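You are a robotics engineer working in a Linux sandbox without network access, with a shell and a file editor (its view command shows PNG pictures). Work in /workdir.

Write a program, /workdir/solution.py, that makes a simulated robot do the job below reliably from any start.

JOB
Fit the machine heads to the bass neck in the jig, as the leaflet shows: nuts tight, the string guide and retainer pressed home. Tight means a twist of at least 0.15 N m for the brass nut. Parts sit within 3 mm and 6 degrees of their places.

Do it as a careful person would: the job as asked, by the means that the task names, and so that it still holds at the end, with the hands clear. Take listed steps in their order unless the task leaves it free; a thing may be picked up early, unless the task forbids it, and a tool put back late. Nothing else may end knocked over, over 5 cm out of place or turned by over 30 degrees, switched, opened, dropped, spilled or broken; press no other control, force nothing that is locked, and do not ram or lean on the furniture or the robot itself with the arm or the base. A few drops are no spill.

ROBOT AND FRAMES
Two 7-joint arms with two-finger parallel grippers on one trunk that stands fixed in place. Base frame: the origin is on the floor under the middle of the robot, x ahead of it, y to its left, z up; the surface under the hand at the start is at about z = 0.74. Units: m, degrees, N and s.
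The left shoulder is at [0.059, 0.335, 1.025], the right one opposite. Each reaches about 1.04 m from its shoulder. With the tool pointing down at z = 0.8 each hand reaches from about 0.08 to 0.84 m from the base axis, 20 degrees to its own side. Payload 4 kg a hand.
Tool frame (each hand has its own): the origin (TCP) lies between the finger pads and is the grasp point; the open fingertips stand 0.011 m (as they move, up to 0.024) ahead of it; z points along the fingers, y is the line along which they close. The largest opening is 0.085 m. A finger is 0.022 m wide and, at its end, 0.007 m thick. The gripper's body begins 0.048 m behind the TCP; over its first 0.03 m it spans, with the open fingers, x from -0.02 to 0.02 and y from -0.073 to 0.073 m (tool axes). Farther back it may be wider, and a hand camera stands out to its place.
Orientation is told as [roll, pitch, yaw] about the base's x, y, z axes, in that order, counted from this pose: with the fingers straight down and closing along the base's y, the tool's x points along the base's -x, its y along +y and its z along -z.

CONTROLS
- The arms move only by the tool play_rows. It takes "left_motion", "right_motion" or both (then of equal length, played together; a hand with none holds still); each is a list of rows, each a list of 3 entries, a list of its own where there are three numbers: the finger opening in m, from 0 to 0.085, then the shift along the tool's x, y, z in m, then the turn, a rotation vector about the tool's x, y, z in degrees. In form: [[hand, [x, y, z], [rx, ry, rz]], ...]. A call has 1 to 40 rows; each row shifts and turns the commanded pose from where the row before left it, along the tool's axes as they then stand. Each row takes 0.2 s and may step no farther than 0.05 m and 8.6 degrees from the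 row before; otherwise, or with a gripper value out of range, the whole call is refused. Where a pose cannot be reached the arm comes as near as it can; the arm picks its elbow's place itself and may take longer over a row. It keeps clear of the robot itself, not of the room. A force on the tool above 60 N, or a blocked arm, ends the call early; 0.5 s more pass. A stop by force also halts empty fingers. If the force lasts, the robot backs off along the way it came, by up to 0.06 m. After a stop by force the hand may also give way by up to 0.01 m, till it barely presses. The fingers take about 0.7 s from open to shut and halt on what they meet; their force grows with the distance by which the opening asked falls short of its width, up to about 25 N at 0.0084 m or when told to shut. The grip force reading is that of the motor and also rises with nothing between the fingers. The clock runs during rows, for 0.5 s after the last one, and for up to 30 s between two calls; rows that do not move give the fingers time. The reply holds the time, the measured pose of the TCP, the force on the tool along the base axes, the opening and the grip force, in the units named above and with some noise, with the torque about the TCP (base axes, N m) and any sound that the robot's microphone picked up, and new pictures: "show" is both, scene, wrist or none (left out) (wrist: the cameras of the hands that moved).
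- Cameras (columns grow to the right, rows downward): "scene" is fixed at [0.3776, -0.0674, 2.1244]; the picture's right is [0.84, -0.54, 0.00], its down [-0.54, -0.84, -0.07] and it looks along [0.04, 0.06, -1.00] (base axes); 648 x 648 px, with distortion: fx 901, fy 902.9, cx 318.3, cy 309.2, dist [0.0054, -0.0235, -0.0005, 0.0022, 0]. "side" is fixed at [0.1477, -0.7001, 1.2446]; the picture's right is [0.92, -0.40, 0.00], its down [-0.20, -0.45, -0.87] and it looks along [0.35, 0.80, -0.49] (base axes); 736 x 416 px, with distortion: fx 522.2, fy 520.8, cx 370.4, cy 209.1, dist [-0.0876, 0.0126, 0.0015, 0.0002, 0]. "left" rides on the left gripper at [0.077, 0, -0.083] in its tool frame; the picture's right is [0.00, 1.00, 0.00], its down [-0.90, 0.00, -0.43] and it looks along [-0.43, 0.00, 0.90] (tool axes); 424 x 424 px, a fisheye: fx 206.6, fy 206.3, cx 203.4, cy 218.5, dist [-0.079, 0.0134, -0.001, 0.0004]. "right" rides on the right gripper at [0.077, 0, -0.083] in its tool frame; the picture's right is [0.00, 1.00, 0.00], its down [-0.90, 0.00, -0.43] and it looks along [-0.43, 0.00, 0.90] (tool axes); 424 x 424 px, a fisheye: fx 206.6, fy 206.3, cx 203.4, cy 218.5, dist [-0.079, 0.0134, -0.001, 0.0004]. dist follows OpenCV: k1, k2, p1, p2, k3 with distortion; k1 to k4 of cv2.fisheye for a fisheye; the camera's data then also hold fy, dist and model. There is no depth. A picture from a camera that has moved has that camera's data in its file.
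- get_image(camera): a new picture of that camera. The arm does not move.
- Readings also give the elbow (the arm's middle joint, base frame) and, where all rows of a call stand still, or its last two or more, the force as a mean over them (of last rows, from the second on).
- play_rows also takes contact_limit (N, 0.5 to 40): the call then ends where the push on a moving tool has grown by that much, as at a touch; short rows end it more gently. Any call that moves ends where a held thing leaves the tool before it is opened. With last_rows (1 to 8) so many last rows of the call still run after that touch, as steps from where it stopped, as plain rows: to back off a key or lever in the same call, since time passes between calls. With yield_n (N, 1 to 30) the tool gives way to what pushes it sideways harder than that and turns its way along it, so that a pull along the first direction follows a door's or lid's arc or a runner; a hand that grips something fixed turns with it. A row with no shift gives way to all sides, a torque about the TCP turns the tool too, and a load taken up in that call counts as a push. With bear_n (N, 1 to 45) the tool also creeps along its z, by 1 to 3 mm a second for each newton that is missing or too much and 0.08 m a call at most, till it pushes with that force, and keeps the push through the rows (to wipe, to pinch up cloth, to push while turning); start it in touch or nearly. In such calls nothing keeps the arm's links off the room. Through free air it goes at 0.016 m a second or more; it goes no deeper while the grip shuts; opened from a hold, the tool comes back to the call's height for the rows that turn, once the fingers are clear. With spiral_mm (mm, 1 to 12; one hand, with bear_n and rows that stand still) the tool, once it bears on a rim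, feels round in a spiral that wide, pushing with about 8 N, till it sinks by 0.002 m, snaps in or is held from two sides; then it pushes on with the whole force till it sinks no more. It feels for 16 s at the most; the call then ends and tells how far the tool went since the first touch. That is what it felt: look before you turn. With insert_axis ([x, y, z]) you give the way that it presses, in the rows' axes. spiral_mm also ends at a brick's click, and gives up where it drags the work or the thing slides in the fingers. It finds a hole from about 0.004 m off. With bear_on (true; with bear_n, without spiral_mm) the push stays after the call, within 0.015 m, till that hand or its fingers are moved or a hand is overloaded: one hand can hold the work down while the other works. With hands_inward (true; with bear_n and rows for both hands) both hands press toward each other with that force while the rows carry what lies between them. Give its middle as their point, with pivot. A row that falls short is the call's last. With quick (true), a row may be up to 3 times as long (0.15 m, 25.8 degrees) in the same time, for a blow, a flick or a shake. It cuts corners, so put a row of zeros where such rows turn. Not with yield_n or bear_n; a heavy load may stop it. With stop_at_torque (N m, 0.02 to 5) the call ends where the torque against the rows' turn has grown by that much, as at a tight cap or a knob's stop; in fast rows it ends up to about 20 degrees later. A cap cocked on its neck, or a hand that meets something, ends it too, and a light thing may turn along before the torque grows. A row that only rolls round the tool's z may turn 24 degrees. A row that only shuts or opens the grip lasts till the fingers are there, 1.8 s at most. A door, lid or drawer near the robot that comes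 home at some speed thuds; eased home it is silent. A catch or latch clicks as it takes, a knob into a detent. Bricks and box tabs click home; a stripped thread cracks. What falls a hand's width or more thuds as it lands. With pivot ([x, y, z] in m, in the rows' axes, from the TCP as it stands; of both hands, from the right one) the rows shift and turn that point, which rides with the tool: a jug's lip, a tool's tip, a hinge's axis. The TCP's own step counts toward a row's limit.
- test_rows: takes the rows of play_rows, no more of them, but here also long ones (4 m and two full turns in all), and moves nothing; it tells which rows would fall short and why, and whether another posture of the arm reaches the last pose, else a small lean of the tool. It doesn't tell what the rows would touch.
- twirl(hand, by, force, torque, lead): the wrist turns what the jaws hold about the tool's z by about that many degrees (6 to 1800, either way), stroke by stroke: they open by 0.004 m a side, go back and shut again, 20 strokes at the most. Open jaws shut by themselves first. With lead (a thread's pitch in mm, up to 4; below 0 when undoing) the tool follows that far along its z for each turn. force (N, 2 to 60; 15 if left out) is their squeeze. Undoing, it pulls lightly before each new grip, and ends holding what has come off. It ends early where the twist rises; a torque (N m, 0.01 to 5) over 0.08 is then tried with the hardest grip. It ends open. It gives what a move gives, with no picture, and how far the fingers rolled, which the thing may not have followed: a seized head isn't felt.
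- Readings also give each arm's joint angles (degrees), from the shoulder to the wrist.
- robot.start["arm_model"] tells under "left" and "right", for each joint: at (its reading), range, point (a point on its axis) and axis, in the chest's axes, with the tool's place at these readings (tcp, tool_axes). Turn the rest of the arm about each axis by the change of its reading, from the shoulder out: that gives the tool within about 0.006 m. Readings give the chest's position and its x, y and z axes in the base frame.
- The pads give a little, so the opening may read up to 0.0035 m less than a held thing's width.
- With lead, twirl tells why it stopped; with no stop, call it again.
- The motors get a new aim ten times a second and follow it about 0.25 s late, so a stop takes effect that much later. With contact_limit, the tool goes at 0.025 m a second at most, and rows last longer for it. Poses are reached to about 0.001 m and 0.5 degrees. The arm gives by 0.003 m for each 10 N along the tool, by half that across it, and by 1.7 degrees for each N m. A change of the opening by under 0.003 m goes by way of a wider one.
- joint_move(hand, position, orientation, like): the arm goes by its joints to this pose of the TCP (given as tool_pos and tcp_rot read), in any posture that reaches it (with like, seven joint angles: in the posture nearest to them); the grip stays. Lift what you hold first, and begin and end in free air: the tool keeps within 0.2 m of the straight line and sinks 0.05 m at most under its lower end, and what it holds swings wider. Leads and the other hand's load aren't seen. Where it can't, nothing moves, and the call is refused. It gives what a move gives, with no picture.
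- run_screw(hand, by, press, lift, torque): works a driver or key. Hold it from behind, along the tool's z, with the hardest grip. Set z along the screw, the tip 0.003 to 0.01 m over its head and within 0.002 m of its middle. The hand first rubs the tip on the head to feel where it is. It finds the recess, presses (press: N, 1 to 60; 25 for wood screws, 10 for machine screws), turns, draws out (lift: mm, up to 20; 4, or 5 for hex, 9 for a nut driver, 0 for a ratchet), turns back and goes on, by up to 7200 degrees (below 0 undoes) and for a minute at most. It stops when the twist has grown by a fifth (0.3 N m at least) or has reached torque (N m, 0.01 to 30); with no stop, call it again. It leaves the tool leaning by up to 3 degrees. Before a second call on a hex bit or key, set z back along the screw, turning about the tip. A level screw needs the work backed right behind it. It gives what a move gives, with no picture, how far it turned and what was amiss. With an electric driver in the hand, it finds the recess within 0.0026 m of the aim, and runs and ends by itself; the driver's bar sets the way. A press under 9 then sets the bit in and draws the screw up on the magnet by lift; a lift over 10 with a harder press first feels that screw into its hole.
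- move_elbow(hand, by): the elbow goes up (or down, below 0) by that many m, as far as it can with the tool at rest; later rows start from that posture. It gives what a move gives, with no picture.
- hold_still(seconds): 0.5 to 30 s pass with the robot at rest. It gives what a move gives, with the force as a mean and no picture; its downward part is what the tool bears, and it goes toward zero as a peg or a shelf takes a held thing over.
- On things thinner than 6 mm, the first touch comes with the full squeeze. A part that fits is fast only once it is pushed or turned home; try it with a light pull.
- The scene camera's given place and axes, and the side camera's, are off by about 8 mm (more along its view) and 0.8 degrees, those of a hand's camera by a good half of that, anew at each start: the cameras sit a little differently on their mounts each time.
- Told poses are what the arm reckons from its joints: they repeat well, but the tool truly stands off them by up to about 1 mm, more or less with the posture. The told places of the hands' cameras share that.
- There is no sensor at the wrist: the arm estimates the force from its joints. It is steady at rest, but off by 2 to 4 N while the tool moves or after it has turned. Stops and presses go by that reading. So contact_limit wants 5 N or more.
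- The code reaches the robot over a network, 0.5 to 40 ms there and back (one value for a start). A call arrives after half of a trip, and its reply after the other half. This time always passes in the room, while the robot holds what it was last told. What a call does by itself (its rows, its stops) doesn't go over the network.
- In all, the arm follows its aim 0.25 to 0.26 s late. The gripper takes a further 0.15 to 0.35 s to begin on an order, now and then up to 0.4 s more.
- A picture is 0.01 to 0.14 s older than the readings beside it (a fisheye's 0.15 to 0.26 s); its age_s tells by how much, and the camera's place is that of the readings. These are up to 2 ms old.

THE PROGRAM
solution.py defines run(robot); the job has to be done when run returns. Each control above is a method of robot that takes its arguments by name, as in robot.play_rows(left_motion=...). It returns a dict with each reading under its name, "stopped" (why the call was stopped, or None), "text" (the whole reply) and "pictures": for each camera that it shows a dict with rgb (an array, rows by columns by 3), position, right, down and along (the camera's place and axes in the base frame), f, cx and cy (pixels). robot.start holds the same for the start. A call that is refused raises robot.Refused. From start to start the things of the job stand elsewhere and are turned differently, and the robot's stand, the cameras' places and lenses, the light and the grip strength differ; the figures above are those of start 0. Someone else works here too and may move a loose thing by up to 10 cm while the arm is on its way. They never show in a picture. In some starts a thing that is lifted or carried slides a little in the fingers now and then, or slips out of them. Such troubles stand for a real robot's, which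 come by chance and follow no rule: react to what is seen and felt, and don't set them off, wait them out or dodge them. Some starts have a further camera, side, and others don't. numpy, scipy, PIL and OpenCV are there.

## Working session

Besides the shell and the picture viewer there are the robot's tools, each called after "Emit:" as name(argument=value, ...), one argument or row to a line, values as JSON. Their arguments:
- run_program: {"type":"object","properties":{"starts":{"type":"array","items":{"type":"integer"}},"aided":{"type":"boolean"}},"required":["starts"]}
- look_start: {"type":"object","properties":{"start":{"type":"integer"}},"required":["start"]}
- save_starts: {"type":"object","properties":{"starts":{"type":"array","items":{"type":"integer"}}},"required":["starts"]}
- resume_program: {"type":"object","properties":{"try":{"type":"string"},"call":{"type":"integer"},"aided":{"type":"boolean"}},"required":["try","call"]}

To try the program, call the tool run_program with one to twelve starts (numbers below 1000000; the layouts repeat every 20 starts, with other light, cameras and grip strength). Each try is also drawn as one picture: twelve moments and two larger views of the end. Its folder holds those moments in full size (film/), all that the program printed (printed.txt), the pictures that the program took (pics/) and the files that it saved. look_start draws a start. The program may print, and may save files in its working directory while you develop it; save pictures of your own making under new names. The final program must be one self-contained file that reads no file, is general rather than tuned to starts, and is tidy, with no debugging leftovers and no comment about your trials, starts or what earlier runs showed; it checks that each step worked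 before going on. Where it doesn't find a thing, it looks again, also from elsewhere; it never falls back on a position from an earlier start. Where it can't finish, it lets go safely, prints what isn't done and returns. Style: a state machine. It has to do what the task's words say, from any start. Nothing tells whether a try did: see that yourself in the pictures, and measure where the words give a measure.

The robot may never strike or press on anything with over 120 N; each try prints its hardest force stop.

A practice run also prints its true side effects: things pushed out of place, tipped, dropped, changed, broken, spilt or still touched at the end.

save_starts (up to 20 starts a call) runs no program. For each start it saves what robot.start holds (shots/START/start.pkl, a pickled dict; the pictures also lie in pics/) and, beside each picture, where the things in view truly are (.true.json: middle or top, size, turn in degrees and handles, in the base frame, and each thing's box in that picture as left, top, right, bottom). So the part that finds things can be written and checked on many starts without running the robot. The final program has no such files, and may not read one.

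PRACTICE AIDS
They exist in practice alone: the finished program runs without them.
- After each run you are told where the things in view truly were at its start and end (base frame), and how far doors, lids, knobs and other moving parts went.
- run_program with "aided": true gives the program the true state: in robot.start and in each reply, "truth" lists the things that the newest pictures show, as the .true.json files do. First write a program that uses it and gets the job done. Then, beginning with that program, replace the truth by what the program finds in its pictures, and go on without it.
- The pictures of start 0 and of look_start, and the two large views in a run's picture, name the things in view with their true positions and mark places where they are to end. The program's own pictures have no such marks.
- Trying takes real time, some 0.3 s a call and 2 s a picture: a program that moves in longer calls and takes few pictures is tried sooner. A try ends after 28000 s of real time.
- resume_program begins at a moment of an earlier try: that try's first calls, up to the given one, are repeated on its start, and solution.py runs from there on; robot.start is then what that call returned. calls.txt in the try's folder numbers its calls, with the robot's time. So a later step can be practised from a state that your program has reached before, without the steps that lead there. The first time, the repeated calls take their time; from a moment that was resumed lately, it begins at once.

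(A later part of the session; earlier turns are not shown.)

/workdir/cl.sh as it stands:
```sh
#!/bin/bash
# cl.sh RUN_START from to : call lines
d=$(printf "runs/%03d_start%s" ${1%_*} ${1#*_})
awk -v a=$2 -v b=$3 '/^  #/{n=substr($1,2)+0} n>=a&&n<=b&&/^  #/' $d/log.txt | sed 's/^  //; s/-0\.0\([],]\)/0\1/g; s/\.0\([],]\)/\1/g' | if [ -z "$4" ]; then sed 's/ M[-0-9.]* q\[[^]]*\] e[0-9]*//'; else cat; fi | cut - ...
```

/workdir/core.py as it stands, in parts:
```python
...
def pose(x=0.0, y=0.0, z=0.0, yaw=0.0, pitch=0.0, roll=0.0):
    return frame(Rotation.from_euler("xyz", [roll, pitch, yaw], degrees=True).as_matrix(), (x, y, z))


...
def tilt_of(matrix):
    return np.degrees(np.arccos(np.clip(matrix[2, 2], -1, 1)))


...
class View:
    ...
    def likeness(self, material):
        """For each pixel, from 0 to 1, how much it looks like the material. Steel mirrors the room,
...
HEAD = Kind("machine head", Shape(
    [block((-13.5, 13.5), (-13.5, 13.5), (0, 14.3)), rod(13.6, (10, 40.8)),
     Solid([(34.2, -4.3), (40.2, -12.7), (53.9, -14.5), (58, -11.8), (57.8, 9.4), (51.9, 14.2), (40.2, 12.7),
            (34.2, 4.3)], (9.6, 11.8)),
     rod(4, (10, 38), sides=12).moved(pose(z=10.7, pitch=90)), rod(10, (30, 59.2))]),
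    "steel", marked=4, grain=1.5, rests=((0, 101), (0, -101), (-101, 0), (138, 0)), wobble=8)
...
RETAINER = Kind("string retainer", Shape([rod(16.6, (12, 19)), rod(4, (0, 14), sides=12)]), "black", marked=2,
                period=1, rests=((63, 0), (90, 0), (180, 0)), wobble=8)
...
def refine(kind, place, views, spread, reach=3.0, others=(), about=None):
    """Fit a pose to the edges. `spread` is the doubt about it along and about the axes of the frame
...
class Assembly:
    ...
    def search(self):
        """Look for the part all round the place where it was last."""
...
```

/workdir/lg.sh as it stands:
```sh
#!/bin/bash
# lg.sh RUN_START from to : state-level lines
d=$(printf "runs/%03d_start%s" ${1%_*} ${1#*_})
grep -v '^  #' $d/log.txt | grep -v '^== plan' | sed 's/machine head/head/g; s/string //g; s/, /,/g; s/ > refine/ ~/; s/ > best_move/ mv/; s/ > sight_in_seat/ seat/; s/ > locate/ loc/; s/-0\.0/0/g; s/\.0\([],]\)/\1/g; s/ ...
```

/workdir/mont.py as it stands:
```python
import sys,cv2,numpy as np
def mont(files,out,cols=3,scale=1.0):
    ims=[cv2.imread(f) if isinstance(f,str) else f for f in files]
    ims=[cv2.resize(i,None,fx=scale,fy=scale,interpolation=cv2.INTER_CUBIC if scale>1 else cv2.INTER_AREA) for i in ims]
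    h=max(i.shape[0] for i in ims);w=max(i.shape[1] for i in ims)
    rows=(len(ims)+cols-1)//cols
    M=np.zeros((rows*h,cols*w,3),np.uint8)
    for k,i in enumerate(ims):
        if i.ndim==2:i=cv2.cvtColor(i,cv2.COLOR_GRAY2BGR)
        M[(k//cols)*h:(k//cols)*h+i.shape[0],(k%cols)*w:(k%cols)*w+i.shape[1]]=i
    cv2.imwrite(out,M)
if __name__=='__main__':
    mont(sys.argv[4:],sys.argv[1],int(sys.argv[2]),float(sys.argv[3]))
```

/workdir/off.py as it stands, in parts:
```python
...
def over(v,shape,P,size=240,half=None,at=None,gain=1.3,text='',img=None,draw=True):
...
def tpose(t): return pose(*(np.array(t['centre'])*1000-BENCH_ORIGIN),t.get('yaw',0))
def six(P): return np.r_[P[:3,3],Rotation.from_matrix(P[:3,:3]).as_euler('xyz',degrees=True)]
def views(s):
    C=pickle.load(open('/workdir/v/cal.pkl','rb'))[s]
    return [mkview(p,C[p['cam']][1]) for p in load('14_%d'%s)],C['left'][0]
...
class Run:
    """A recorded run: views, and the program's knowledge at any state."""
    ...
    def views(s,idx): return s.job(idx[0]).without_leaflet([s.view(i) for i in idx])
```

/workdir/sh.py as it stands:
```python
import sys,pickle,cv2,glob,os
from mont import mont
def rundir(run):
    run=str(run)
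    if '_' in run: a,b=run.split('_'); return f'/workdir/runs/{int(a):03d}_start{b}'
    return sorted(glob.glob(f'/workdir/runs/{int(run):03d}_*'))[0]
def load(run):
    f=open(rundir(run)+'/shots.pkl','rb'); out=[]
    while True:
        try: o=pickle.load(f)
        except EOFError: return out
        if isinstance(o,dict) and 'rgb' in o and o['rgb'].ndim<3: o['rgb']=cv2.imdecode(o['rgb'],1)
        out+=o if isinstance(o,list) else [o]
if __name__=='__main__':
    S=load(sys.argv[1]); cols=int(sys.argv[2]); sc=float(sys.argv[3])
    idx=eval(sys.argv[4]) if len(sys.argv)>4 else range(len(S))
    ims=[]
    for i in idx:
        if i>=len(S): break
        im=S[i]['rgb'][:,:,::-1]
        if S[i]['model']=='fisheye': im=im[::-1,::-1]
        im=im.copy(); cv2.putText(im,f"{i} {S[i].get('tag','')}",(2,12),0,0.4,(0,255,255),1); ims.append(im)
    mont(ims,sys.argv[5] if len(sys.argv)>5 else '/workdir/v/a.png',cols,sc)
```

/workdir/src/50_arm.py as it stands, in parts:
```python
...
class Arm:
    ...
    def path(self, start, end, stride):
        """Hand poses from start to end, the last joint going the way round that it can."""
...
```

View /workdir/v/a.png

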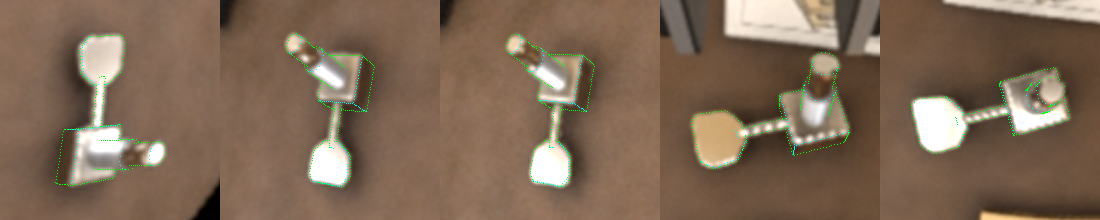

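Emit:
run_program(
  starts=[102,103,108,109],
  aided=true,
)

```text
start 102: the program ran to its end; ended at 1683 s after 1045 calls; force stops 0; side effects: none; picture: runs/019_start102/film.png
truly, at the start (base frame, m): machine head middle [0.32, 0.409, 0.77], turned 139.0 degrees; machine head middle [0.313, 0.285, 0.77], turned 19.0 degrees; machine head middle [0.417, 0.332, 0.77], turned 16.0 degrees; machine head middle [0.423, 0.243, 0.77], turned -121.0 degrees; bass neck middle [0.268, -0.089, 0.774], turned -89.0 degrees; washer middle [0.557, -0.023, 0.758], turned -91.0 degrees; washer middle [0.556, -0.077, 0.758], turned -91.0 degrees; washer middle [0.554, -0.131, 0.758], turned -91.0 degrees; washer middle [0.553, -0.185, 0.758], turned -91.0 degrees; brass nut middle [0.434, -0.282, 0.744], turned 56.0 degrees; brass nut middle [0.366, -0.1, 0.744], turned -32.0 degrees; brass nut middle [0.347, -0.043, 0.744], turned 137.0 degrees; brass nut middle [0.45, -0.099, 0.756], turned -123.0 degrees; white string guide middle [0.645, 0.333, 0.745], turned 134.0 degrees; black string retainer middle [0.545, 0.034, 0.75], turned -158.0 degrees; green parts board middle [0.533, -0.143, 0.748], turned -91.0 degrees
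truly, at the end (base frame, m): machine head middle [0.389, 0.166, 0.782], turned -90.0 degrees; machine head middle [0.389, 0.102, 0.782], turned -91.0 degrees; machine head middle [0.481, 0.165, 0.782], turned 90.0 degrees; machine head middle [0.481, 0.1, 0.782], turned 88.0 degrees; bass neck middle [0.434, -0.045, 0.78], turned -91.0 degrees; washer middle [0.459, 0.101, 0.784], turned -75.0 degrees; washer middle [0.46, 0.165, 0.784], turned -74.0 degrees; washer middle [0.411, 0.102, 0.784], turned -53.0 degrees; washer middle [0.412, 0.166, 0.784], turned -122.0 degrees; brass nut middle [0.411, 0.166, 0.788], turned -13.0 degrees; brass nut middle [0.411, 0.101, 0.788], turned -78.0 degrees; brass nut middle [0.459, 0.165, 0.788], turned 135.0 degrees; brass nut middle [0.459, 0.101, 0.788], turned -172.0 degrees; white string guide middle [0.435, 0.035, 0.792], turned 90.0 degrees; black string retainer middle [0.435, 0.063, 0.785], turned -159.0 degrees; black power plug middle [0.412, 0.544, 0.746], turned -90.0 degrees
done 15 of 15; setbacks 0

start 103: the program ran to its end; ended at 643 s after 340 calls; force stops 0; side effects: none; picture: runs/019_start103/film.png
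truly, at the start (base frame, m): machine head middle [0.328, 0.325, 0.77], turned 19.0 degrees; machine head middle [0.449, 0.195, 0.77], turned -50.0 degrees; machine head middle [0.503, 0.321, 0.77], turned 137.0 degrees; machine head middle [0.56, 0.176, 0.77], turned -94.0 degrees; bass neck middle [0.331, -0.079, 0.774], turned -87.0 degrees; washer middle [0.606, -0.07, 0.758], turned -90.0 degrees; washer middle [0.606, -0.124, 0.758], turned -90.0 degrees; washer middle [0.606, -0.178, 0.758], turned -90.0 degrees; washer middle [0.606, -0.232, 0.758], turned -90.0 degrees; brass nut middle [0.487, -0.004, 0.756], turned -164.0 degrees; brass nut middle [0.736, -0.291, 0.744], turned 66.0 degrees; brass nut middle [0.402, -0.149, 0.744], turned -69.0 degrees; brass nut middle [0.612, -0.372, 0.744], turned -5.0 degrees; white string guide middle [0.669, 0.316, 0.745], turned 176.0 degrees; black string retainer middle [0.49, -0.309, 0.75], turned -100.0 degrees; green parts board middle [0.585, -0.19, 0.748], turned -90.0 degrees
truly, at the end (base frame, m): machine head middle [0.318, 0.386, 0.776], turned 15.0 degrees; machine head middle [0.531, 0.115, 0.782], turned 90.0 degrees; machine head middle [0.439, 0.051, 0.782], turned -90.0 degrees; machine head middle [0.531, 0.051, 0.782], turned 90.0 degrees; bass neck middle [0.331, -0.079, 0.774], turned -87.0 degrees; washer middle [0.606, -0.07, 0.758], turned -90.0 degrees; washer middle [0.606, -0.124, 0.758], turned -90.0 degrees; washer middle [0.606, -0.178, 0.758], turned -90.0 degrees; washer middle [0.606, -0.232, 0.758], turned -90.0 degrees; brass nut middle [0.487, -0.004, 0.756], turned -164.0 degrees; brass nut middle [0.736, -0.291, 0.744], turned 66.0 degrees; brass nut middle [0.402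, -0.149, 0.744], turned -69.0 degrees; brass nut middle [0.612, -0.372, 0.744], turned -5.0 degrees; white string guide middle [0.669, 0.316, 0.745], turned 176.0 degrees; black string retainer middle [0.49, -0.309, 0.75], turned -100.0 degrees; black power plug middle [0.462, 0.536, 0.746], turned -90.0 degrees
done 3 of 15; setbacks 3

start 108: the program ran to its end; ended at 1054 s after 417 calls; force stops 0; side effects: none; picture: runs/019_start108/film.png
truly, at the start (base frame, m): machine head middle [0.595, 0.147, 0.77], turned 34.0 degrees; machine head middle [0.441, 0.215, 0.77], turned 123.0 degrees; machine head middle [0.548, 0.301, 0.77], turned -154.0 degrees; machine head middle [0.39, 0.328, 0.77], turned -73.0 degrees; bass neck middle [0.333, -0.101, 0.774], turned -86.0 degrees; washer middle [0.604, -0.069, 0.758], turned -91.0 degrees; washer middle [0.603, -0.123, 0.758], turned -91.0 degrees; washer middle [0.602, -0.177, 0.758], turned -91.0 degrees; washer middle [0.602, -0.231, 0.758], turned -91.0 degrees; brass nut middle [0.505, -0.314, 0.744], turned 65.0 degrees; brass nut middle [0.497, -0.033, 0.756], turned 111.0 degrees; brass nut middle [0.564, -0.013, 0.744], turned 1.0 degrees; brass nut middle [0.448, -0.067, 0.744], turned -17.0 degrees; white string guide middle [0.301, 0.294, 0.745], turned 78.0 degrees; black string retainer middle [0.42, -0.147, 0.75], turned -155.0 degrees; green parts board middle [0.581, -0.189, 0.748], turned -91.0 degrees
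truly, at the end (base frame, m): machine head middle [0.531, 0.051, 0.782], turned 90.0 degrees; machine head middle [0.538, 0.395, 0.754], turned -77.0 degrees; machine head middle [0.531, 0.115, 0.782], turned 89.0 degrees; machine head middle [0.439, 0.051, 0.782], turned -90.0 degrees; bass neck middle [0.329, -0.041, 0.774], turned -86.0 degrees; washer middle [0.604, -0.069, 0.758], turned -91.0 degrees; washer middle [0.603, -0.123, 0.758], turned -91.0 degrees; washer middle [0.602, -0.177, 0.758], turned -91.0 degrees; washer middle [0.602, -0.231, 0.758], turned -91.0 degrees; brass nut middle [0.505, -0.314, 0.744], turned 65.0 degrees; brass nut middle [0.497, -0.033, 0.756], turned 111.0 degrees; brass nut middle [0.564, -0.013, 0.744], turned 1.0 degrees; brass nut middle [0.448, -0.067, 0.744], turned -17.0 degrees; white string guide middle [0.301, 0.294, 0.745], turned 78.0 degrees; black string retainer middle [0.42, -0.147, 0.75], turned -155.0 degrees; black power plug middle [0.462, 0.536, 0.746], turned -90.0 degrees
done 3 of 15; setbacks 15

start 109: the program ran to its end; ended at 2230 s after 1407 calls; force stops 0; side effects: none; picture: runs/019_start109/film.png
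truly, at the start (base frame, m): machine head middle [0.34, 0.171, 0.77], turned -96.0 degrees; machine head middle [0.438, 0.141, 0.77], turned 173.0 degrees; machine head middle [0.504, 0.207, 0.77], turned 11.0 degrees; machine head middle [0.617, 0.216, 0.77], turned -115.0 degrees; bass neck middle [0.317, -0.224, 0.774], turned -92.0 degrees; washer middle [0.606, -0.17, 0.758], turned -90.0 degrees; washer middle [0.606, -0.224, 0.758], turned -90.0 degrees; washer middle [0.606, -0.278, 0.758], turned -90.0 degrees; washer middle [0.606, -0.332, 0.758], turned -90.0 degrees; brass nut middle [0.564, -0.101, 0.744], turned -109.0 degrees; brass nut middle [0.649, -0.463, 0.744], turned 143.0 degrees; brass nut middle [0.416, -0.418, 0.744], turned 91.0 degrees; brass nut middle [0.413, -0.222, 0.744], turned 8.0 degrees; white string guide middle [0.394, 0.019, 0.745], turned -165.0 degrees; black string retainer middle [0.461, -0.409, 0.75], turned 121.0 degrees; green parts board middle [0.585, -0.29, 0.748], turned -90.0 degrees
truly, at the end (base frame, m): machine head middle [0.531, 0.014, 0.782], turned 88.0 degrees; machine head middle [0.531, -0.049, 0.782], turned 89.0 degrees; machine head middle [0.439, -0.048, 0.782], turned -92.0 degrees; machine head middle [0.439, 0.016, 0.782], turned -92.0 degrees; bass neck middle [0.483, -0.196, 0.78], turned -91.0 degrees; washer middle [0.508, -0.048, 0.784], turned -73.0 degrees; washer middle [0.508, 0.016, 0.784], turned -72.0 degrees; washer middle [0.461, -0.048, 0.784], turned -76.0 degrees; washer middle [0.461, 0.016, 0.784], turned -81.0 degrees; brass nut middle [0.509, -0.049, 0.788], turned -144.0 degrees; brass nut middle [0.461, 0.015, 0.788], turned 175.0 degrees; brass nut middle [0.461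, -0.049, 0.788], turned 90.0 degrees; brass nut middle [0.509, 0.015, 0.788], turned -35.0 degrees; white string guide middle [0.484, -0.115, 0.792], turned 89.0 degrees; black string retainer middle [0.398, -0.376, 0.747], turned 94.0 degrees; pedal board middle [0.622, 0.62, 0.8], turned -90.0 degrees
done 14 of 15; setbacks 9
```

```bash
cd /workdir; grep -h "fit_mount\|TWIST" runs/019*/log.txt | sed 's/ > final_turn TWIST//; s/ > fit_mount//; s/  */ /g' | tr '\n' ' ' | sed 's/ \[\([0-9]*\.[0-9],\)/\n[\1/g'; echo; cat > ev.sh <<'EOF'
#!/bin/bash
# ev.sh RUN_START [before after]: lines around each setback
./lg.sh $1 1 '$' 400 | grep -v "^SAY [a-z_]*: \(the \(left\|right\)\|there\)\|leaflet\|^== recover" | sed 's/; the commanded pose is now the measured one//; s/the \(left\|right\) hand fell short of its goal //; s/stopped in row [0-9]* ([a-z]* hand): //; s/Setback//' | awk '/^== survey/{s=1} /^== /&&!/^== survey/{s=0} !(s&&/^ loc/)' | grep -B${2:-3} -A${3:-8} '^!!\|^SAY' | cut -c1-${4:-150}
EOF
chmod +x ev.sh; ./ev.sh 19_103 4 8 | head -50
```

```text
[434.5,133.0,-0.0,-90.0,0.0] [-4.67 4.07 8.6 0.49 -0.21 -0.21] 0.76 
[433.8,132.8,-0.0,-90.1,0.0] [ 0.49 0.72 1.98 0.08 -0.5 -0.24] 0.82  0.198  0.330  0.270  0.378 
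[484.7,82.9,-0.0,-90.0,0.0] [-6.68 -4.32 5.95 0.41 0.23 0.36] 0.81 
[485.1,83.5,-0.0,-90.0,0.0] [-0.05 -3.39 5.22 -0.31 0.29 -0.33] 0.84 
[484.1,82.2,0.0,-90.1,0.0] [-0.24 1.11 -1.65 -0.04 -0.92 0.1 ] 0.78 
[485.0,82.1,0.0,-90.2,0.0] [-1.48 2.56 5.18 -0.23 -0.51 -0.33] 0.77 
[485.4,-17.5,-0.0,-90.1,0.0] [-5.73 -4.66 6.76 -0.18 -0.31 0.09] 0.83 
[485.0,-17.0,-0.0,-90.1,0.0] [-5.05 -2.8 -0.93 0.03 0.01 -0.23] 0.83  0.120  0.157  0.048  0.050  0.038  0.213  -0.012  0.142  0.155  0.220 
 mv left cost 0.1/0.7 w28/44 [466.2,208.4,30.1,-140.7,0] -> [508.3,115.7,45.5,0.1,0]
== pick head1 head #101 pic38 175s
 ~ head [465.6,208.5,0,-140.6,0] 0.38=0.70*0.54 err[-0.5,-0.4,-0.3] t0 d[-0.6,0.1,0,0,0,0]
== fit head1 head #108 pic39 188s
!! fit ('(the held thing left the tool)')
== search head1 head #111 pic39 194s
 > find_small head [471.7,199.9,0,-160.9,0] 0.32=0.66*0.49 err[-0.1,-0.3,-0.3] t0
== locate head1 head #119 pic43 204s
 loc head [471.6,199.6,0,-161.4,0] 0.33=0.66*0.50 err[-0.3,-0.4,-0.3] t0
 loc head [471.6,199.8,0,-161,0] 0.33=0.68*0.49 err[-0.2,-0.4,-0.3] t0
 mv left cost 0.0/0.4 w28/44 [471.6,199.8,30.1,19,0] -> [508.3,115.7,45.5,-179.9,0]
== pick head1 head #127 pic47 221s
 ~ head [472,199.6,0,-160.7,0] 0.36=0.68*0.52 err[0.3,-0.7,-0.3] t0 d[0.4,-0.2,0,0,0,0.4]
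--
 mv left cost 0.4/0.7 w28/44 [320.8,345.8,30.1,108.3,0] -> [461.7,115.5,45.5,-0.1,0]
== pick head3 head #182 pic59 307s
 ~ head [321.1,346.2,0,-71.8,0] 0.26=0.55*0.46 err[0,0.3,-0.3] t0 d[0.3,0.3,0,0,0,-0.1]
== fit head3 head #190 pic60 323s
!! fit ('(the held thing left the tool)')
!! recover ('(out of reach)')
== search head3 head #194 pic60 334s
 > find_small head
== survey head3 head #202 pic64 345s
 > find_large neck [323.1,97.1,40.4,-87.7,5.1] 0.24=0.62*0.45 err[0.3,-0.6,23.1] t0
 > find_small head
== survey head3 None #233 pic79 393s
 > find_large neck [328.7,94.9,40,-86.2,8.1] 0.20=0.50*0.47 err[11.4,-2.1,25.7] t0
 > find_small head
--
 > find_large neck [326.6,98.1,45,-87.8,0] 0.18=0.45*0.41 err[2.5,0,23.5] t0
 > find_small head [325.9,358.5,13.4,-75.3,91.6] 0.17=0.49*0.40 err[0.3,1.8,-1.4] t90
== locate head3 head #295 pic109 526s
 loc head [326.2,357.9,16.2,-76.5,101] 0.11=0.39*0.28 err[0.4,4.3,-3.9] t90
SAY locate: the head is not where it was seen
== search head3 head #300 pic111 557s
 > find_small head
== survey head3 head #308 pic115 568s
 > find_large neck [322.9,99.6,22,-87.4,0] 0.59=0.69*0.86 err[0,1.5,0.5] t0
 > find_small head
== finish head3 None #339 pic130 617s
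SAY Not done: head,neck,washer,washer,washer,washer,nut,nut,nut,nut,guide,retainer.
```

```bash
cd /workdir && ./cl.sh 19_103 106 111 | cut -c1-140; ./cl.sh 19_103 188 194 | cut -c1-140; ./ev.sh 19_108 2 3 | head -60
```

```text
#106 184s l pick/feel_to [9, 6] p[465.4,207.9,30.3] r[0,0,-140.6] w43.5/0 F[1,0,0]
#107 186s l pick/grip [2] p[465.4,207.9,30.3] r[0,0,-140.7] w27.9/32 F[1,0,0]
#108 188s l pick/move [8] p[465.8,208,48.2] r[0,0,-140.7] w27.9/32 F[1,1,-1]
#109 191s l fit/carry/move [40] p[476.4,185.3,112.4] r[-0.4,-0.2,166.1] w18.8/0 F[1,0,-1] LEFT THE TOOL
#110 193s l recover/let_go/grip [2] p[476.3,185.2,112.6] r[-0.4,-0.2,166.1] w43.5/0 F[1,0,-1]
#111 194s l let_go/withdraw/rise [2] p[476.3,184.9,122.9] r[-0.4,-0.2,166.1] w43.5/0 F[0,0,-3]
#188 319s l pick/feel_to [8, 6] p[321.2,346.3,30.5] r[0.2,0.2,108.1] w44.5/0 F[-1,0,0]
#189 321s l pick/grip [2] p[321.6,346.3,30] r[0.2,0.2,108.1] w27.9/37 F[-1,0,0]
#190 323s l pick/move [8] p[321.5,346.4,48.3] r[0.2,0.2,108.1] w27.9/37 F[0,-1,-1]
#191 326s l fit/carry/move [27] p[372.1,261.4,111.7] r[0.2,-0.2,68.9] w22.0/0 F[-1,-1,0] LEFT THE TOOL
#192 330s l set_down/carry/move [14] p[324.6,347.4,50.8] r[-1.3,-0.3,108.5] w20.7/5 F[0,-1,24]
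#193 332s l recover/let_go/grip [2] p[323.4,347.4,51.5] r[-1.4,-0.5,108.5] w44.1/0 F[0,-3,0]
#194 334s l let_go/withdraw/rise [6] p[321.2,346.9,96.2] r[-0.3,0.1,108.4] w44.1/0 F[1,-2,-1]
 ~ head [423.9,202.1,0,33.1,0] 0.35=0.70*0.50 err[1.3,-0.9,-0.3] t0 d[0.3,-0.1,0,0,0,0]
== fit head1 head #111 pic39 193s
!! fit ('(the held thing left the tool)')
== check head1 head #114 pic39 199s
 seat head [511.6,112.2,16.2,0.6,4.2] 01=04*0.18 err[2.1,63.6,4.1] t0 off[1.1,-1.5,4.1,-4.1,-0.9,0.8]
SAY check: the head is not in its seat
== search head1 head #118 pic41 203s
 > find_small head
== survey head1 head #126 pic45 212s
--
== pick head3 head #230 pic76 402s
 ~ head [521.3,361.8,14.1,3.9,94.5] 0.19=0.53*0.35 err[2,-1.3,-1.4] t90 d[0.5,0,0,0,0,0]
!! pick ('the fingers met something beside the head')
SAY pick: the fingers met something beside the head
== locate head3 head #238 pic77 420s
 loc head [521,361.4,16.2,6.9,101] 0.25=0.59*0.42 err[1.3,-2.1,-3.5] t90
 loc head [521.2,361.5,16.2,6.8,101] 0.20=0.56*0.35 err[1.5,-2,-3.5] t90
--
== pick head3 head #246 pic81 434s
 ~ head [521.3,361.7,16.2,6.8,101] 0.00=0.00*0.37 err[1.7,-1.7,-3.5] t90 d[0.1,0.3,0,0,0,0]
!! pick ('the hand met something over the head')
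SAY pick: the hand met something over the head
== locate head3 head #251 pic82 446s
 loc head [519.9,362.2,13.9,4.5,91.8] 0.20=0.60*0.39 err[1,-1.2,-0.7] t90
 loc head [520.5,362.1,13.1,2.9,91.5] 0.16=0.56*0.35 err[1.2,-1,-0.4] t90
SAY locate: the head is not where it was seen
== search head3 head #259 pic86 457s
 > find_small head [459.6,46.7,11.6,177.6,1.1] 0.27=0.49*0.64 err[-1,-3,-0.5] t0
== locate head3 head #267 pic90 468s
--
 mv NONE
 mv NONE
!! plan ('there is no room to take hold of the head')
== locate head3 neck #273 pic92 516s
 loc neck [322,76.3,22,-86.3,0] 0.51=0.73*0.70 err[0.3,0.4,0.5] t0
 mv right cost 0.3/1.3 w48/72 [334,-111.4,47.2,-86.3,0] -> [332.7,-91.4,47.2,-86.3,0]
--
 mv NONE
 mv NONE
!! plan ('there is no room to take hold of the head')
== locate head3 neck #303 pic101 602s
 loc neck [319.3,96,21.6,-85.9,0.5] 0.50=0.69*0.73 err[-0.9,0.3,0.7] t0
 mv right cost 0.3/1.3 w48/72 [332.9,-91.4,47.5,-85.9,0.5] -> [331.5,-71.5,47.4,-85.9,0.5]
--
 mv NONE
 mv NONE
!! plan ('there is no room to take hold of the head')
== locate head3 neck #333 pic110 682s
 loc neck [318.3,116.3,22,-86,0.3] 0.48=0.69*0.69 err[-0.3,0.5,0.9] t0
 mv right cost 0.3/1.3 w48/72 [331.5,-71.2,47.6,-86,0.3] -> [330.1,-51.3,47.5,-86,0.3]
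--
 mv NONE
 mv NONE
!! plan ('there is no room to take hold of the head')
== locate head3 head #368 pic119 767s
 loc head [460.2,49.3,12,179.8,0] 0.30=0.56*0.53 err[-0.8,-1.6,-0.3] t0
 mv NONE
 mv NONE
!! plan ('there is no room to take hold of the head')
== locate head3 head #374 pic121 802s
```

```bash
cd /workdir && python3 sh.py 19_103 4 0.8 "[60,62,109,110]"
```

```text
(no output)
```

View /workdir/v/a.png

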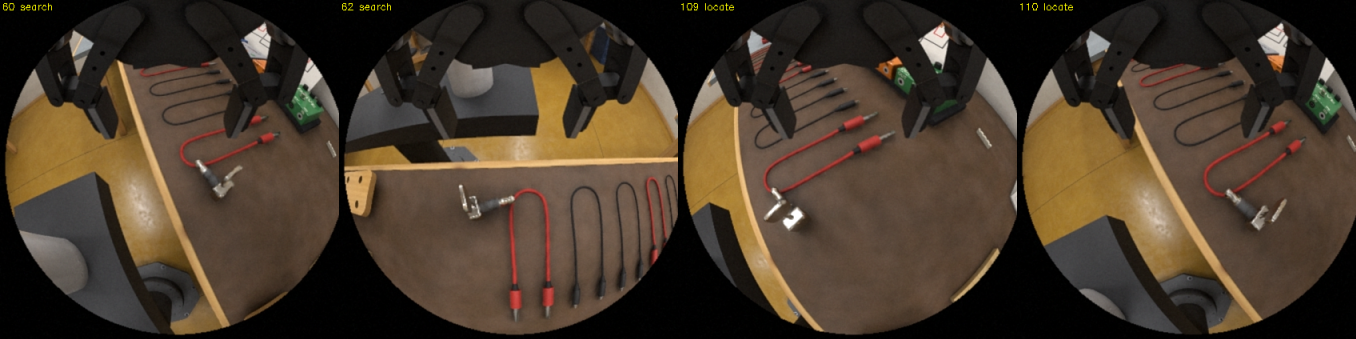

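```bash
cd /workdir && cat > carries.py <<'EOF'
import sys,re,glob
for pat in sys.argv[1:]:
  for d in sorted(glob.glob('runs/%03d_*'%int(pat))):
    o=[];st=None
    for l in open(d+'/log.txt'):
        if l.startswith('=='):
            w=l.split(); st=w[1]
            if st in('fit','set_aside'): o.append(w[3][:2]+('' if st=='fit' else '~')); first=True
        elif st=='fit' and l.startswith(' > refine') and first:
            c=eval(l.split(' d')[-1]); first=False
            if abs(c[2])>1.2 or max(map(abs,c[3:5]))>2.5: o[-1]+='(%.1f,%.0f°)'%(c[2],(c[3]**2+c[4]**2)**.5)
        elif l.startswith('!!') and st in('fit','set_aside','pick') and ('left the tool' in l or 'not in the fingers' in l):
            if st=='pick': o.append('pickX')
            else: o[-1]+='DROP'
    print(d[5:].replace('start',''),*o)
EOF
python3 carries.py 15 19; ./cl.sh 19_108 110 114 | cut -c1-140; ./ev.sh 19_109 2 4 | head -60
```

```text
015_100 he he he he nu~ nu~ nu~ ne wa pickX wa wa
015_101 he he(-1.1,3°) he he nu~ ne wa wa waDROP pickX pickX pickX pickX pickX pickX pickX pickX pickX pickX pickX pickX
019_102 he he he he nu~ nu~ ne wa wa wa wa nu nu nu nu gu re
019_103 he heDROP he he(-1.0,4°) heDROP
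019_108 he heDROP he he ne~ ne~ ne~
019_109 he he he gu~ he ne(-5.5,2°) wa wa wa wa nu nu nu nu gu
#110 191s l pick/grip [2] p[424.5,202.1,30.1] r[-0.2,-0.3,-146.8] w27.9/26 F[1,1,0]
#111 193s l pick/move [8] p[424.6,202.1,48.4] r[-0.1,-0.3,-146.8] w27.9/26 F[0,1,-1]
#112 197s l fit/carry/move [18] p[510.1,114.1,86.3] r[-0.2,0.1,179.9] w18.5/0 F[0,1,-4] LEFT THE TOOL
#113 198s l recover/let_go/grip [2] p[511.1,113.9,87.6] r[-0.2,0.2,179.8] w44.4/0 F[0,2,-1]
#114 199s l let_go/withdraw/rise [2] p[511.1,113.9,107] r[-0.2,0.2,179.8] w44.4/0 F[0,1,-1]
== pick head3 guide #156 pic50 278s
 ~ guide [394,18.6,0,14.8,0] 0.00=0.46*0.00 err[0,-0.4,0.2] t0 d[0,0,0,0,0,0]
!! pick ('the guide is no longer between the fingers')
SAY pick: the guide is no longer between the fingers
== locate head3 guide #160 pic51 284s
 loc guide [394.3,18.9,0,15.2,0] 0.62=0.74*0.84 err[0.3,-0.1,0.2] t0
 loc guide [394.3,19,0,15.1,0] 0.51=0.65*0.78 err[0.3,0,0.2] t0
 mv left cost 2.2/2.3 w44/58 [394.3,19,24.8,-164.9,0] -> [378,93,24.8,150,0]
--
== pick neck4 retainer #248 pic83 432s
 ~ retainer [460.6,-409.2,0,1,0] 0.00=0.00*0.08 err[62.6,-33.2,3] t58 d[0,0,0,0,0,0]
!! pick ('the retainer is no longer between the fingers')
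SAY pick: the retainer is no longer between the fingers
== locate neck4 retainer #252 pic84 438s
 loc retainer [474.5,-419.2,-0.1,0,0.4] 0.00=0.00*0.07 err[76.5,-43.1,2.9] t59
SAY locate: the retainer is not where it was seen
== search neck4 retainer #256 pic86 450s
 > find_small retainer [409,-384.8,8.3,142.2,90] 0.16=0.47*0.34 err[3.1,-2.7,1.3] t59
== survey neck4 retainer #264 pic90 460s
 > find_large neck [324.8,-45.6,22,-92.5,0] 0.56=0.78*0.73 err[0,1.4,0.5] t0
--
 > final_turn TWIST 0.050
 > final_turn TWIST 0.038
!! tighten ('the nut is not tight yet')
SAY tighten: the nut is not tight yet
== tighten nut10 nut #762 pic152 1238s
 ~ neck [485,-16.8,28,-90.1,0] 0.20=0.39*0.50 err[1.7,1.9,0.5] t0 d[0.4,0.2,0,0,0,0]
 > final_turn TWIST 0.213
== check nut10 nut #795 pic153 1284s
--
== locate retainer14 retainer #1141 pic181 1821s
 loc retainer [466.7,450.8,1.9,-91,63] 0.10=0.48*0.34 err[68.6,817.9,-0.5] t59
SAY locate: the retainer is not where it was seen
== search retainer14 retainer #1146 pic183 1830s
 > find_small retainer [728.8,307,1.9,-174.8,63] 0.46=0.70*0.66 err[321.9,682.2,-0.5] t59
== locate retainer14 retainer #1154 pic187 1840s
 loc retainer [714.6,321.7,1.9,-163.2,63] 0.00=0.01*0.08 err[308,695.1,-0.5] t59
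SAY locate: the retainer is not where it was seen
== search retainer14 retainer #1158 pic189 1846s
 > find_small retainer [479,432.8,1.9,176.5,63] 0.18=0.52*0.43 err[72.1,809.4,-0.5] t59
== survey retainer14 retainer #1166 pic193 1855s
 > find_small retainer [469.1,500.8,1.9,96.2,63] 0.17=0.42*0.41 err[70.2,885.7,-0.5] t59
== locate retainer14 retainer #1197 pic208 1900s
 loc retainer [466.1,532.1,8.3,-87.5,90] 0.10=0.49*0.33 err[68.6,898.1,1.3] t59
SAY locate: the retainer is not where it was seen
== search retainer14 retainer #1202 pic210 1917s
 > find_small retainer [721,339.5,1.9,112.9,63] 0.44=0.77*0.57 err[319.5,723.7,-0.5] t59
== locate retainer14 retainer #1210 pic214 1927s
 loc retainer [703.9,367.6,8.3,-47.8,90] 0.00=0.01*0.13 err[312.7,736.2,1.3] t59
SAY locate: the retainer is not where it was seen
== search retainer14 retainer #1214 pic216 1933s
 > find_small retainer [473.2,501.8,1.9,113.5,63] 0.18=0.45*0.40 err[71.7,886,-0.5] t59
== survey retainer14 retainer #1222 pic220 1942s
 > find_small retainer [467.1,501,1.9,92.4,63] 0.17=0.43*0.40 err[68.7,885.9,-0.5] t59
== locate retainer14 retainer #1253 pic235 1988s
 loc retainer [465.6,532.5,9.8,-85.3,94.1] 0.10=0.51*0.38 err[68.5,898.5,2.1] t59
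SAY locate: the retainer is not where it was seen
== search retainer14 retainer #1258 pic237 2002s
 > find_small retainer [729.9,309,1.9,168.4,63] 0.48=0.73*0.66 err[323.2,686.8,-0.5] t59
== locate retainer14 retainer #1266 pic241 2012s
```

```bash
cd /workdir && cat > track.py <<'EOF'
import sys; from off import *
P=load(sys.argv[1]); last=[]
for i,p in enumerate(P):
    for t in p['truth'] or ():
        if sys.argv[2] in t['name']:
            k=np.r_[tpose(t)[:3,3],t['yaw']/5,t['tilt']/3]
            if not any(np.abs(k-l).max()<1.5 for l in last): last.append(k); print(i,p['tag'][:6],k[:3].round().astype(int),t['yaw'],t['tilt'],end=' | ')
print()
EOF
python3 track.py 19_108 machine; ./lg.sh 19_108 | awk '/== survey head1/{f=1} f' | grep -v "loc \(wash\|nut\|guide\|ret\)" | head -32 | cut -c1-140; python3 sh.py 19_108 4 0.8 "[39,40,77,78]"
```

```text
0 orient [595 147  30] 34.0 0 | 0 orient [441 215  30] 123.0 0 | 0 orient [548 301  30] -154.0 0 | 0 orient [390 328  30] -73.0 0 | 33 fit/si [531  50  55] 89.0 0 | 34 check [531  51  42] 90.0 0 | 39 check [538 395  14] -77.0 90 | 39 check [547 303  30] -155.0 0 | 63 fit/si [533 113  56] 89.0 0 | 64 check [531 115  42] 89.0 0 | 69 fit/si [439  52  56] -90.0 0 | 70 check [439  51  42] -90.0 0 | 
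== survey head1 head #126 pic45 212s
 ~ leaflet [651.4,-27.9,-0.4,-0.3,0] 0.15=0.35*0.44 d[-0.8,-0.5,0,0,0,0.1]
 loc head [412,334.1,0,-163.6,0] 0.31=0.68*0.46 err[0.9,-0.1,-0.3] t0
 loc head [556.5,282.7,0,114.1,0] 0.37=0.70*0.53 err[0.6,-0.2,-0.3] t0
 > find_large neck [321.7,76.7,22,-86.6,0] 0.46=0.65*0.70 err[-0.8,0.7,0.5] t0
 > find_small head [521.2,362.1,13.7,3.9,94.3] 0.25=0.61*0.49 err[1.9,-1,-1.6] t90
== locate head1 head #157 pic60 267s
 loc head [556,282.2,0,114.3,0] 0.26=0.54*0.49 err[0,-0.7,-0.3] t0
 mv left cost 0.2/0.4 w28/44 [556,282.2,30.1,114.3,0] -> [510.5,113.7,45.6,-0.2,0]
== pick head1 head #162 pic62 305s
 ~ head [556.5,282.3,0,114.3,0] 0.25=0.58*0.43 err[0.4,-0.7,-0.3] t0 d[0.5,0.1,0,0,0,0.1]
== fit head1 head #175 pic63 324s
 ~ head [511.3,112.8,25.6,-0.2,1.5] 0.22=0.48*0.46 err[-0.5,-0.4,-0.2] t0 d[0.2,0.1,-0.2,0.1,-1.4,-0.1]
 ~ jig [484.5,82.6,0,-90.1,0] 0.38=0.51*0.75 d[-2,0.8,0,0,0,0.1]
== check head1 head #187 pic64 342s
 seat head [508.3,114.7,12,-0.8,0] 0.26=0.58*0.45 err[-0.7,-0.6,-0.3] t0 off[-0.2,0.1,0,0,0,-0.7]
== locate head2 head #191 pic66 346s
 loc head [411.6,333.6,0,-163.5,0] 0.29=0.65*0.45 err[0.5,-0.6,-0.3] t0
 mv left cost 0.1/0.1 w28/44 [411.6,333.6,30.1,16.5,0] -> [460.4,50.7,45.6,-0.1,0]
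== pick head2 head #195 pic68 352s
 ~ head [411.4,333.9,0,-163.4,0] 0.32=0.69*0.46 err[0.4,-0.4,-0.3] t0 d[-0.2,0.3,0,0,0,0.1]
== fit head2 head #208 pic69 370s
 ~ head [461.1,50.5,25.7,179.3,1.7] 0.23=0.61*0.37 err[-0.8,-1,-1.3] t0 d[0.1,0.1,-0.2,-0.2,-1.6,-0.5]
 ~ jig [484.5,82.6,0,-90,0] 0.36=0.49*0.73 d[0,0,0,0,0,0.1]
== check head2 head #218 pic70 386s
 seat head [459.8,51.1,12,-179,0] 0.28=0.60*0.47 err[-1.2,-0.3,-0.3] t0 off[-0.7,0.4,0,0,0,1]
== locate head3 head #222 pic72 390s
 loc head [521.1,361.6,14.2,1.3,96.5] 0.17=0.57*0.36 err[1.6,-1.5,-1.2] t90
 loc head [520.7,361.8,14.1,3.9,94.5] 0.18=0.57*0.38 err[1.4,-1.3,-1.4] t90
 mv left cost 6.2/12.7 w14/30 [515.6,402.9,28.4,-84.4,34.5] -> [532.2,263.3,40.1,90,60]
== pick head3 head #230 pic76 402s
 ~ head [521.3,361.8,14.1,3.9,94.5] 0.19=0.53*0.35 err[2,-1.3,-1.4] t90 d[0.5,0,0,0,0,0]
```

View /workdir/v/a.png

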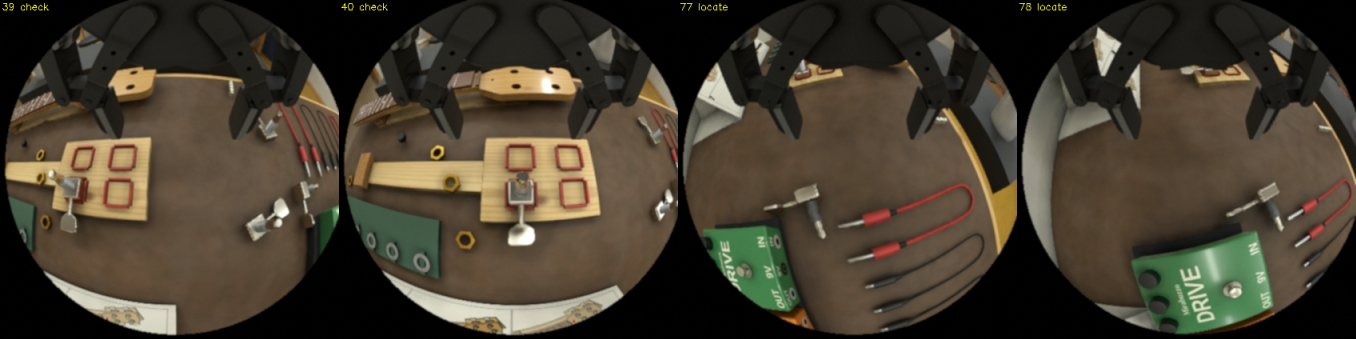

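```bash
cd /workdir && cat > tw.py <<'EOF'
import sys,re; from sh import rundir
for r in sys.argv[1:]:
  o='';st=None
  for l in open(rundir(r)+'/log.txt'):
    if l.startswith('=='):
        st=l.split()[1]
        if st=='tighten': o+='\n'+r+' '+l.split()[2]; n=0
    elif st=='tighten':
        m=re.search(r'p\[.*?,.*?,(.*?)\].* w([\d.]+)/(\d+) F\[(.*?)\] M(\S+)',l)
        if 'TWIST' in l: o+=' T'+l.split()[-1]
        if not m: continue
        z,w,g,F,M=m.groups()
        if 'feel_to' in l: o+=' %s touch%s'%(l.split()[2],z)
        elif 'run_down/grip' in l and float(w)<28: n+=1; last=' n%d z%s %s/%s:'%(n,z,w,g)
        elif 'run_down/roll' in l and float(w)<28: last+=' '+w
        elif 'final_turn/grip' in l and float(w)<28: o+=last+'\n    z%s %s/%s:'%(z,w,g); last=''; ws=[]
        elif 'final_turn/roll' in l and float(w)<28: ws.append(w)
        elif 'final_turn/twist' in l:
            if ws: o+=' %d°'%(65+5*len(ws))+' '+' '.join(ws[::3][:-1]+ws[-2:])+' M'; ws=[]
            o+=' '+M.replace('0.','.')
  print(o)
EOF
python3 tw.py 19_102 19_109
```

```text
19_102 nut9 l touch66.0 n10 z69.0 20.8/30: 23.6 23.9 21.7
    z68.9 21.1/36: 150° 22.0 23.6 23.9 23.2 21.1 21.7 22.3 M .22 .2 .2 .2 .03 .04 -.02 -.02 T0.198
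19_102 nut10 r touch66.7 n10 z69.6 20.8/36: 23.2 22.0 23.9
    z68.9 23.9/37: 110° 23.9 23.6 21.1 22.0 M -.04 -.13 -.12 -.04 -.41 -.41 -.4 -.43 T0.330
19_102 nut11 l touch66.0 n10 z69.5 21.1/30: 23.6 21.7 23.9
    z69.0 23.9/37: 115° 23.9 23.6 21.1 21.7 22.3 M .16 .1 .06 .02 -.21 -.19 -.17 -.17 T0.270
19_102 nut12 l touch66.1 n10 z68.9 20.8/37: 23.6 21.1 23.6
    z69.1 23.9/36: 110° 23.9 23.2 21.1 22.3 M .49 .26 .24 .24 -.05 -.07 -.08 -.08 T0.378

19_109 nut9 r touch66.6 n10 z70.3 21.3/19: 22.4 22.7 24.0
    z69.1 24.0/21: 125° 24.0 22.4 21.3 21.9 22.7 M .17 .19 .24 .14 .06 .06 .07 .07 T0.120
    z69.6 21.9/21: 125° 23.2 24.0 23.2 21.9 22.7 M .46 .44 .48 .36 .28 .26 .28 .29 T0.157
19_109 nut10 r touch66.8 n10 z70.2 21.3/17: 21.3 23.5 24.0
    z70.1 24.0/21: 90° 22.7 21.3 22.4 M .29 .27 .26 .26 .21 .22 .23 .23 T0.048
    z69.7 24.0/21: 95° 23.2 21.9 22.4 M .39 .38 .36 .37 .32 .34 .32 .32 T0.050
    z69.9 24.0/21: 95° 23.5 21.6 22.4 M .28 .25 .27 .27 .23 .23 .23 .23 T0.038
19_109 nut10 r touch66.7 n1 z71.8 24.0/21: 22.4 23.2 24.0
    z69.3 24.0/21: 105° 24.0 22.4 21.9 22.7 M .38 .36 .34 .33 .16 .14 .13 .13 T0.213
19_109 nut11 r touch66.6 n10 z69.7 21.3/18: 21.6 23.5 24.0
    z68.8 24.0/21: 100° 23.5 21.6 21.9 22.7 M .23 .2 .2 .19 .21 .22 .22 .22 T-0.012
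    z70.3 24.0/21: 100° 23.5 21.6 21.9 22.7 M .25 .21 .21 .21 .09 .07 .07 .08 T0.142
    z69.2 24.0/21: 100° 24.0 21.9 21.6 22.4 M .35 .33 .34 .32 .18 .16 .2 .18 T0.155
19_109 nut12 r touch66.5 n10 z69.5 21.3/18: 21.3 23.5 24.0
    z68.6 24.0/21: 100° 23.5 21.6 21.6 22.4 M .32 .22 .19 .14 -.01 .0 .0 .0 T0.220
```

```bash
cd /workdir && cat > /tmp/q.py <<'EOF'
import sys,re; sys.path.insert(0,'/workdir'); from sh import rundir
for r in sys.argv[1:]:
  o=''
  for l in open(rundir(r)+'/log.txt'):
        m=re.search(r' w([\d.]+)/(\d+) F\[(.*?)\] M(\S+)',l)
        if 'TWIST' in l: o+='\n'
        if m and 'final_turn' in l and 'home_in' not in l:
            w,g,F,M=m.groups(); M='%d'%round(100*float(M))
            o+=' '+M if 'twist' in l else ' G'+M if '/grip' in l else ' %s:%s'%(w[1:],M) if float(w)<28 else ' back'+M
  print(o)
EOF
python3 /tmp/q.py 19_102 19_109; grep -h "twirl" runs/0*/log.txt | cut -c1-330 | sed 's/q\[[^]]*\]//' | awk 'NR%3==1' | head -6
```

```text
 G-40 2.0:21 2.9:34 3.2:25 3.6:22 3.9:24 3.9:24 3.9:14 3.9:-5 3.6:-3 3.2:-3 2.3:-16 1.7:-39 1.1:26 1.7:71 1.7:45 1.7:44 2.3:45 22 20 20 20 G0 3 4 -2 -2 back8
 G-4 3.9:-3 3.9:-14 3.9:-27 3.6:-25 3.2:-39 2.3:-33 1.1:-47 1.1:33 2.0:7 -4 -13 -12 -4 G-41 -41 -41 -40 -43 back7
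 G6 3.9:28 3.9:17 3.9:5 3.6:-6 2.9:-23 2.0:-9 1.1:-10 1.1:51 1.7:39 2.3:29 16 10 6 2 G-19 -21 -19 -17 -17 back1
 G-8 3.9:17 3.9:9 3.9:11 3.2:-21 2.9:-24 2.0:-26 1.1:-7 1.1:31 2.3:60 49 26 24 24 G-7 -5 -7 -8 -8 back12

 G1 4.0:33 3.5:26 3.2:17 2.4:2 1.6:0 1.3:40 1.3:36 1.3:30 1.3:45 1.3:47 1.9:48 2.7:21 17 19 24 14 G4 6 6 7 7 back1
 G17 3.2:51 4.0:46 4.0:36 4.0:41 4.0:18 3.5:11 3.2:1 2.7:11 1.6:1 1.3:27 1.9:39 2.7:37 46 44 48 36 G26 28 26 28 29 back11
 G3 2.7:19 2.4:9 1.3:13 1.3:54 2.4:38 29 27 26 26 G21 21 22 23 23 back6
 G3 3.2:22 2.4:16 1.6:17 1.3:67 1.9:55 2.4:48 39 38 36 37 G30 32 34 32 32 back16
 G17 3.5:29 2.7:36 1.9:21 1.3:12 1.6:44 2.4:48 28 25 27 27 G23 23 23 23 23 back-10
 G17 4.0:29 3.5:15 3.2:11 2.4:23 1.6:7 1.3:45 1.9:47 2.7:42 38 36 34 33 G16 16 14 13 13 back5
 G11 3.5:16 3.2:11 2.4:-1 1.6:1 1.3:39 1.9:36 2.7:29 23 20 20 19 G18 21 22 22 22 back1
 G-3 3.5:7 3.2:16 2.4:19 1.6:14 1.3:28 1.9:42 2.7:35 25 21 21 21 G9 9 7 7 8 back-3
 G-2 4.0:12 3.2:11 2.7:10 1.9:10 0.8:33 1.6:54 2.4:39 35 33 34 32 G21 18 16 20 18 back-2
 G-3 3.5:19 3.2:-2 2.4:0 1.6:-16 1.3:26 1.6:40 2.4:26 32 22 19 14 G-2 -1 0 0 0 back-14

  #30 327s r twirl twirl[('by', 360), ('force', 15), ('torque', 0.25), ('lead', 2)] p[460.9, 101.2, 75.3] r[-0.4, -0.2, 149.8] F[-1.2, 0.4, -0.1] M[0.09, 0.33, -0.45] w36.0/0.0  fingers rolled: 360.0 strokes: 3
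  #39 426s r twirl twirl[('by', 360), ('force', 15), ('torque', 0.25), ('lead', 2)] p[461.0, 100.7, 72.1] r[-1.2, 0.0, 148.8] F[-1.1, 0.8, -0.6] M[-0.11, 0.24, -0.44] w37.3/0.1  fingers rolled: 360.0 strokes: 4
  #72 502s r twirl twirl[('by', 180), ('force', 25), ('torque', 0.25)] p[461.4, 101.2, 69.4] r[0.1, 0.1, 27.0] F[0.0, 1.0, 0.9] M[-0.01, 0.19, -0.02] w32.3/0.1  fingers rolled: 2.0 strokes: 2 stopped: the twist at the wrist rose to the torque asked for
```

```bash
cd /workdir && cat > /tmp/q.py <<'EOF'
import sys; sys.path.insert(0,'/workdir')
from off import *
ims=[]
for r,idx,K,P in (('19_108',[72,73,74,75,76],HEAD,pose(520,362,13.5,2,0,-90)),('19_103',[60,61,62,63,109],HEAD,pose(326,358,13.5,15,0,-90)@pose(yaw=-90)),('19_109',[85,86,87,88,89],RETAINER,pose(406,-383,2,140,59))):
    A=Run(r); vs=A.views(idx)
    if K is RETAINER:
        c=np.array([398,-376,7.]); fs=[refine(K,pose(*c,y,59)@pose(z=-10),vs,(2,2,1,2,2,15),4) for y in range(0,360,30)]; P=max(fs,key=lambda f:f.score).place
    for k in range(3): f=refine(K,P,vs,(2,2,1,3,3,5),5-k); P=f.place
    print(six(P),tilt_of(P),f.score,f.contrast,f.match)
    ims+=[over(v,K.shape,P,260) for v in vs]
    if r!='19_103': ims+=[over(v,K.shape,P,260,img=np.dstack([v.likeness(K.material)*200]*3)) for v in vs]
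mont(ims,'v/a.png',5,1)
EOF
python3 /tmp/q.py
```

```text
[520.88 361.91  13.62 -94.15  -3.41   6.24] 94.13943492065646 0.20570616466699532 0.5615756511688232 0.3663017871926129
[326.01 358.74  12.96 -35.79 -89.24 -35.78] 89.38009414839836 0.1175667473791938 0.3594105839729309 0.32710986437741735
[ 404.24 -382.4     1.05   -1.86   55.87  135.55] 55.89348541426604 0.19659841485064444 0.41627874970436096 0.47227588482541477
```

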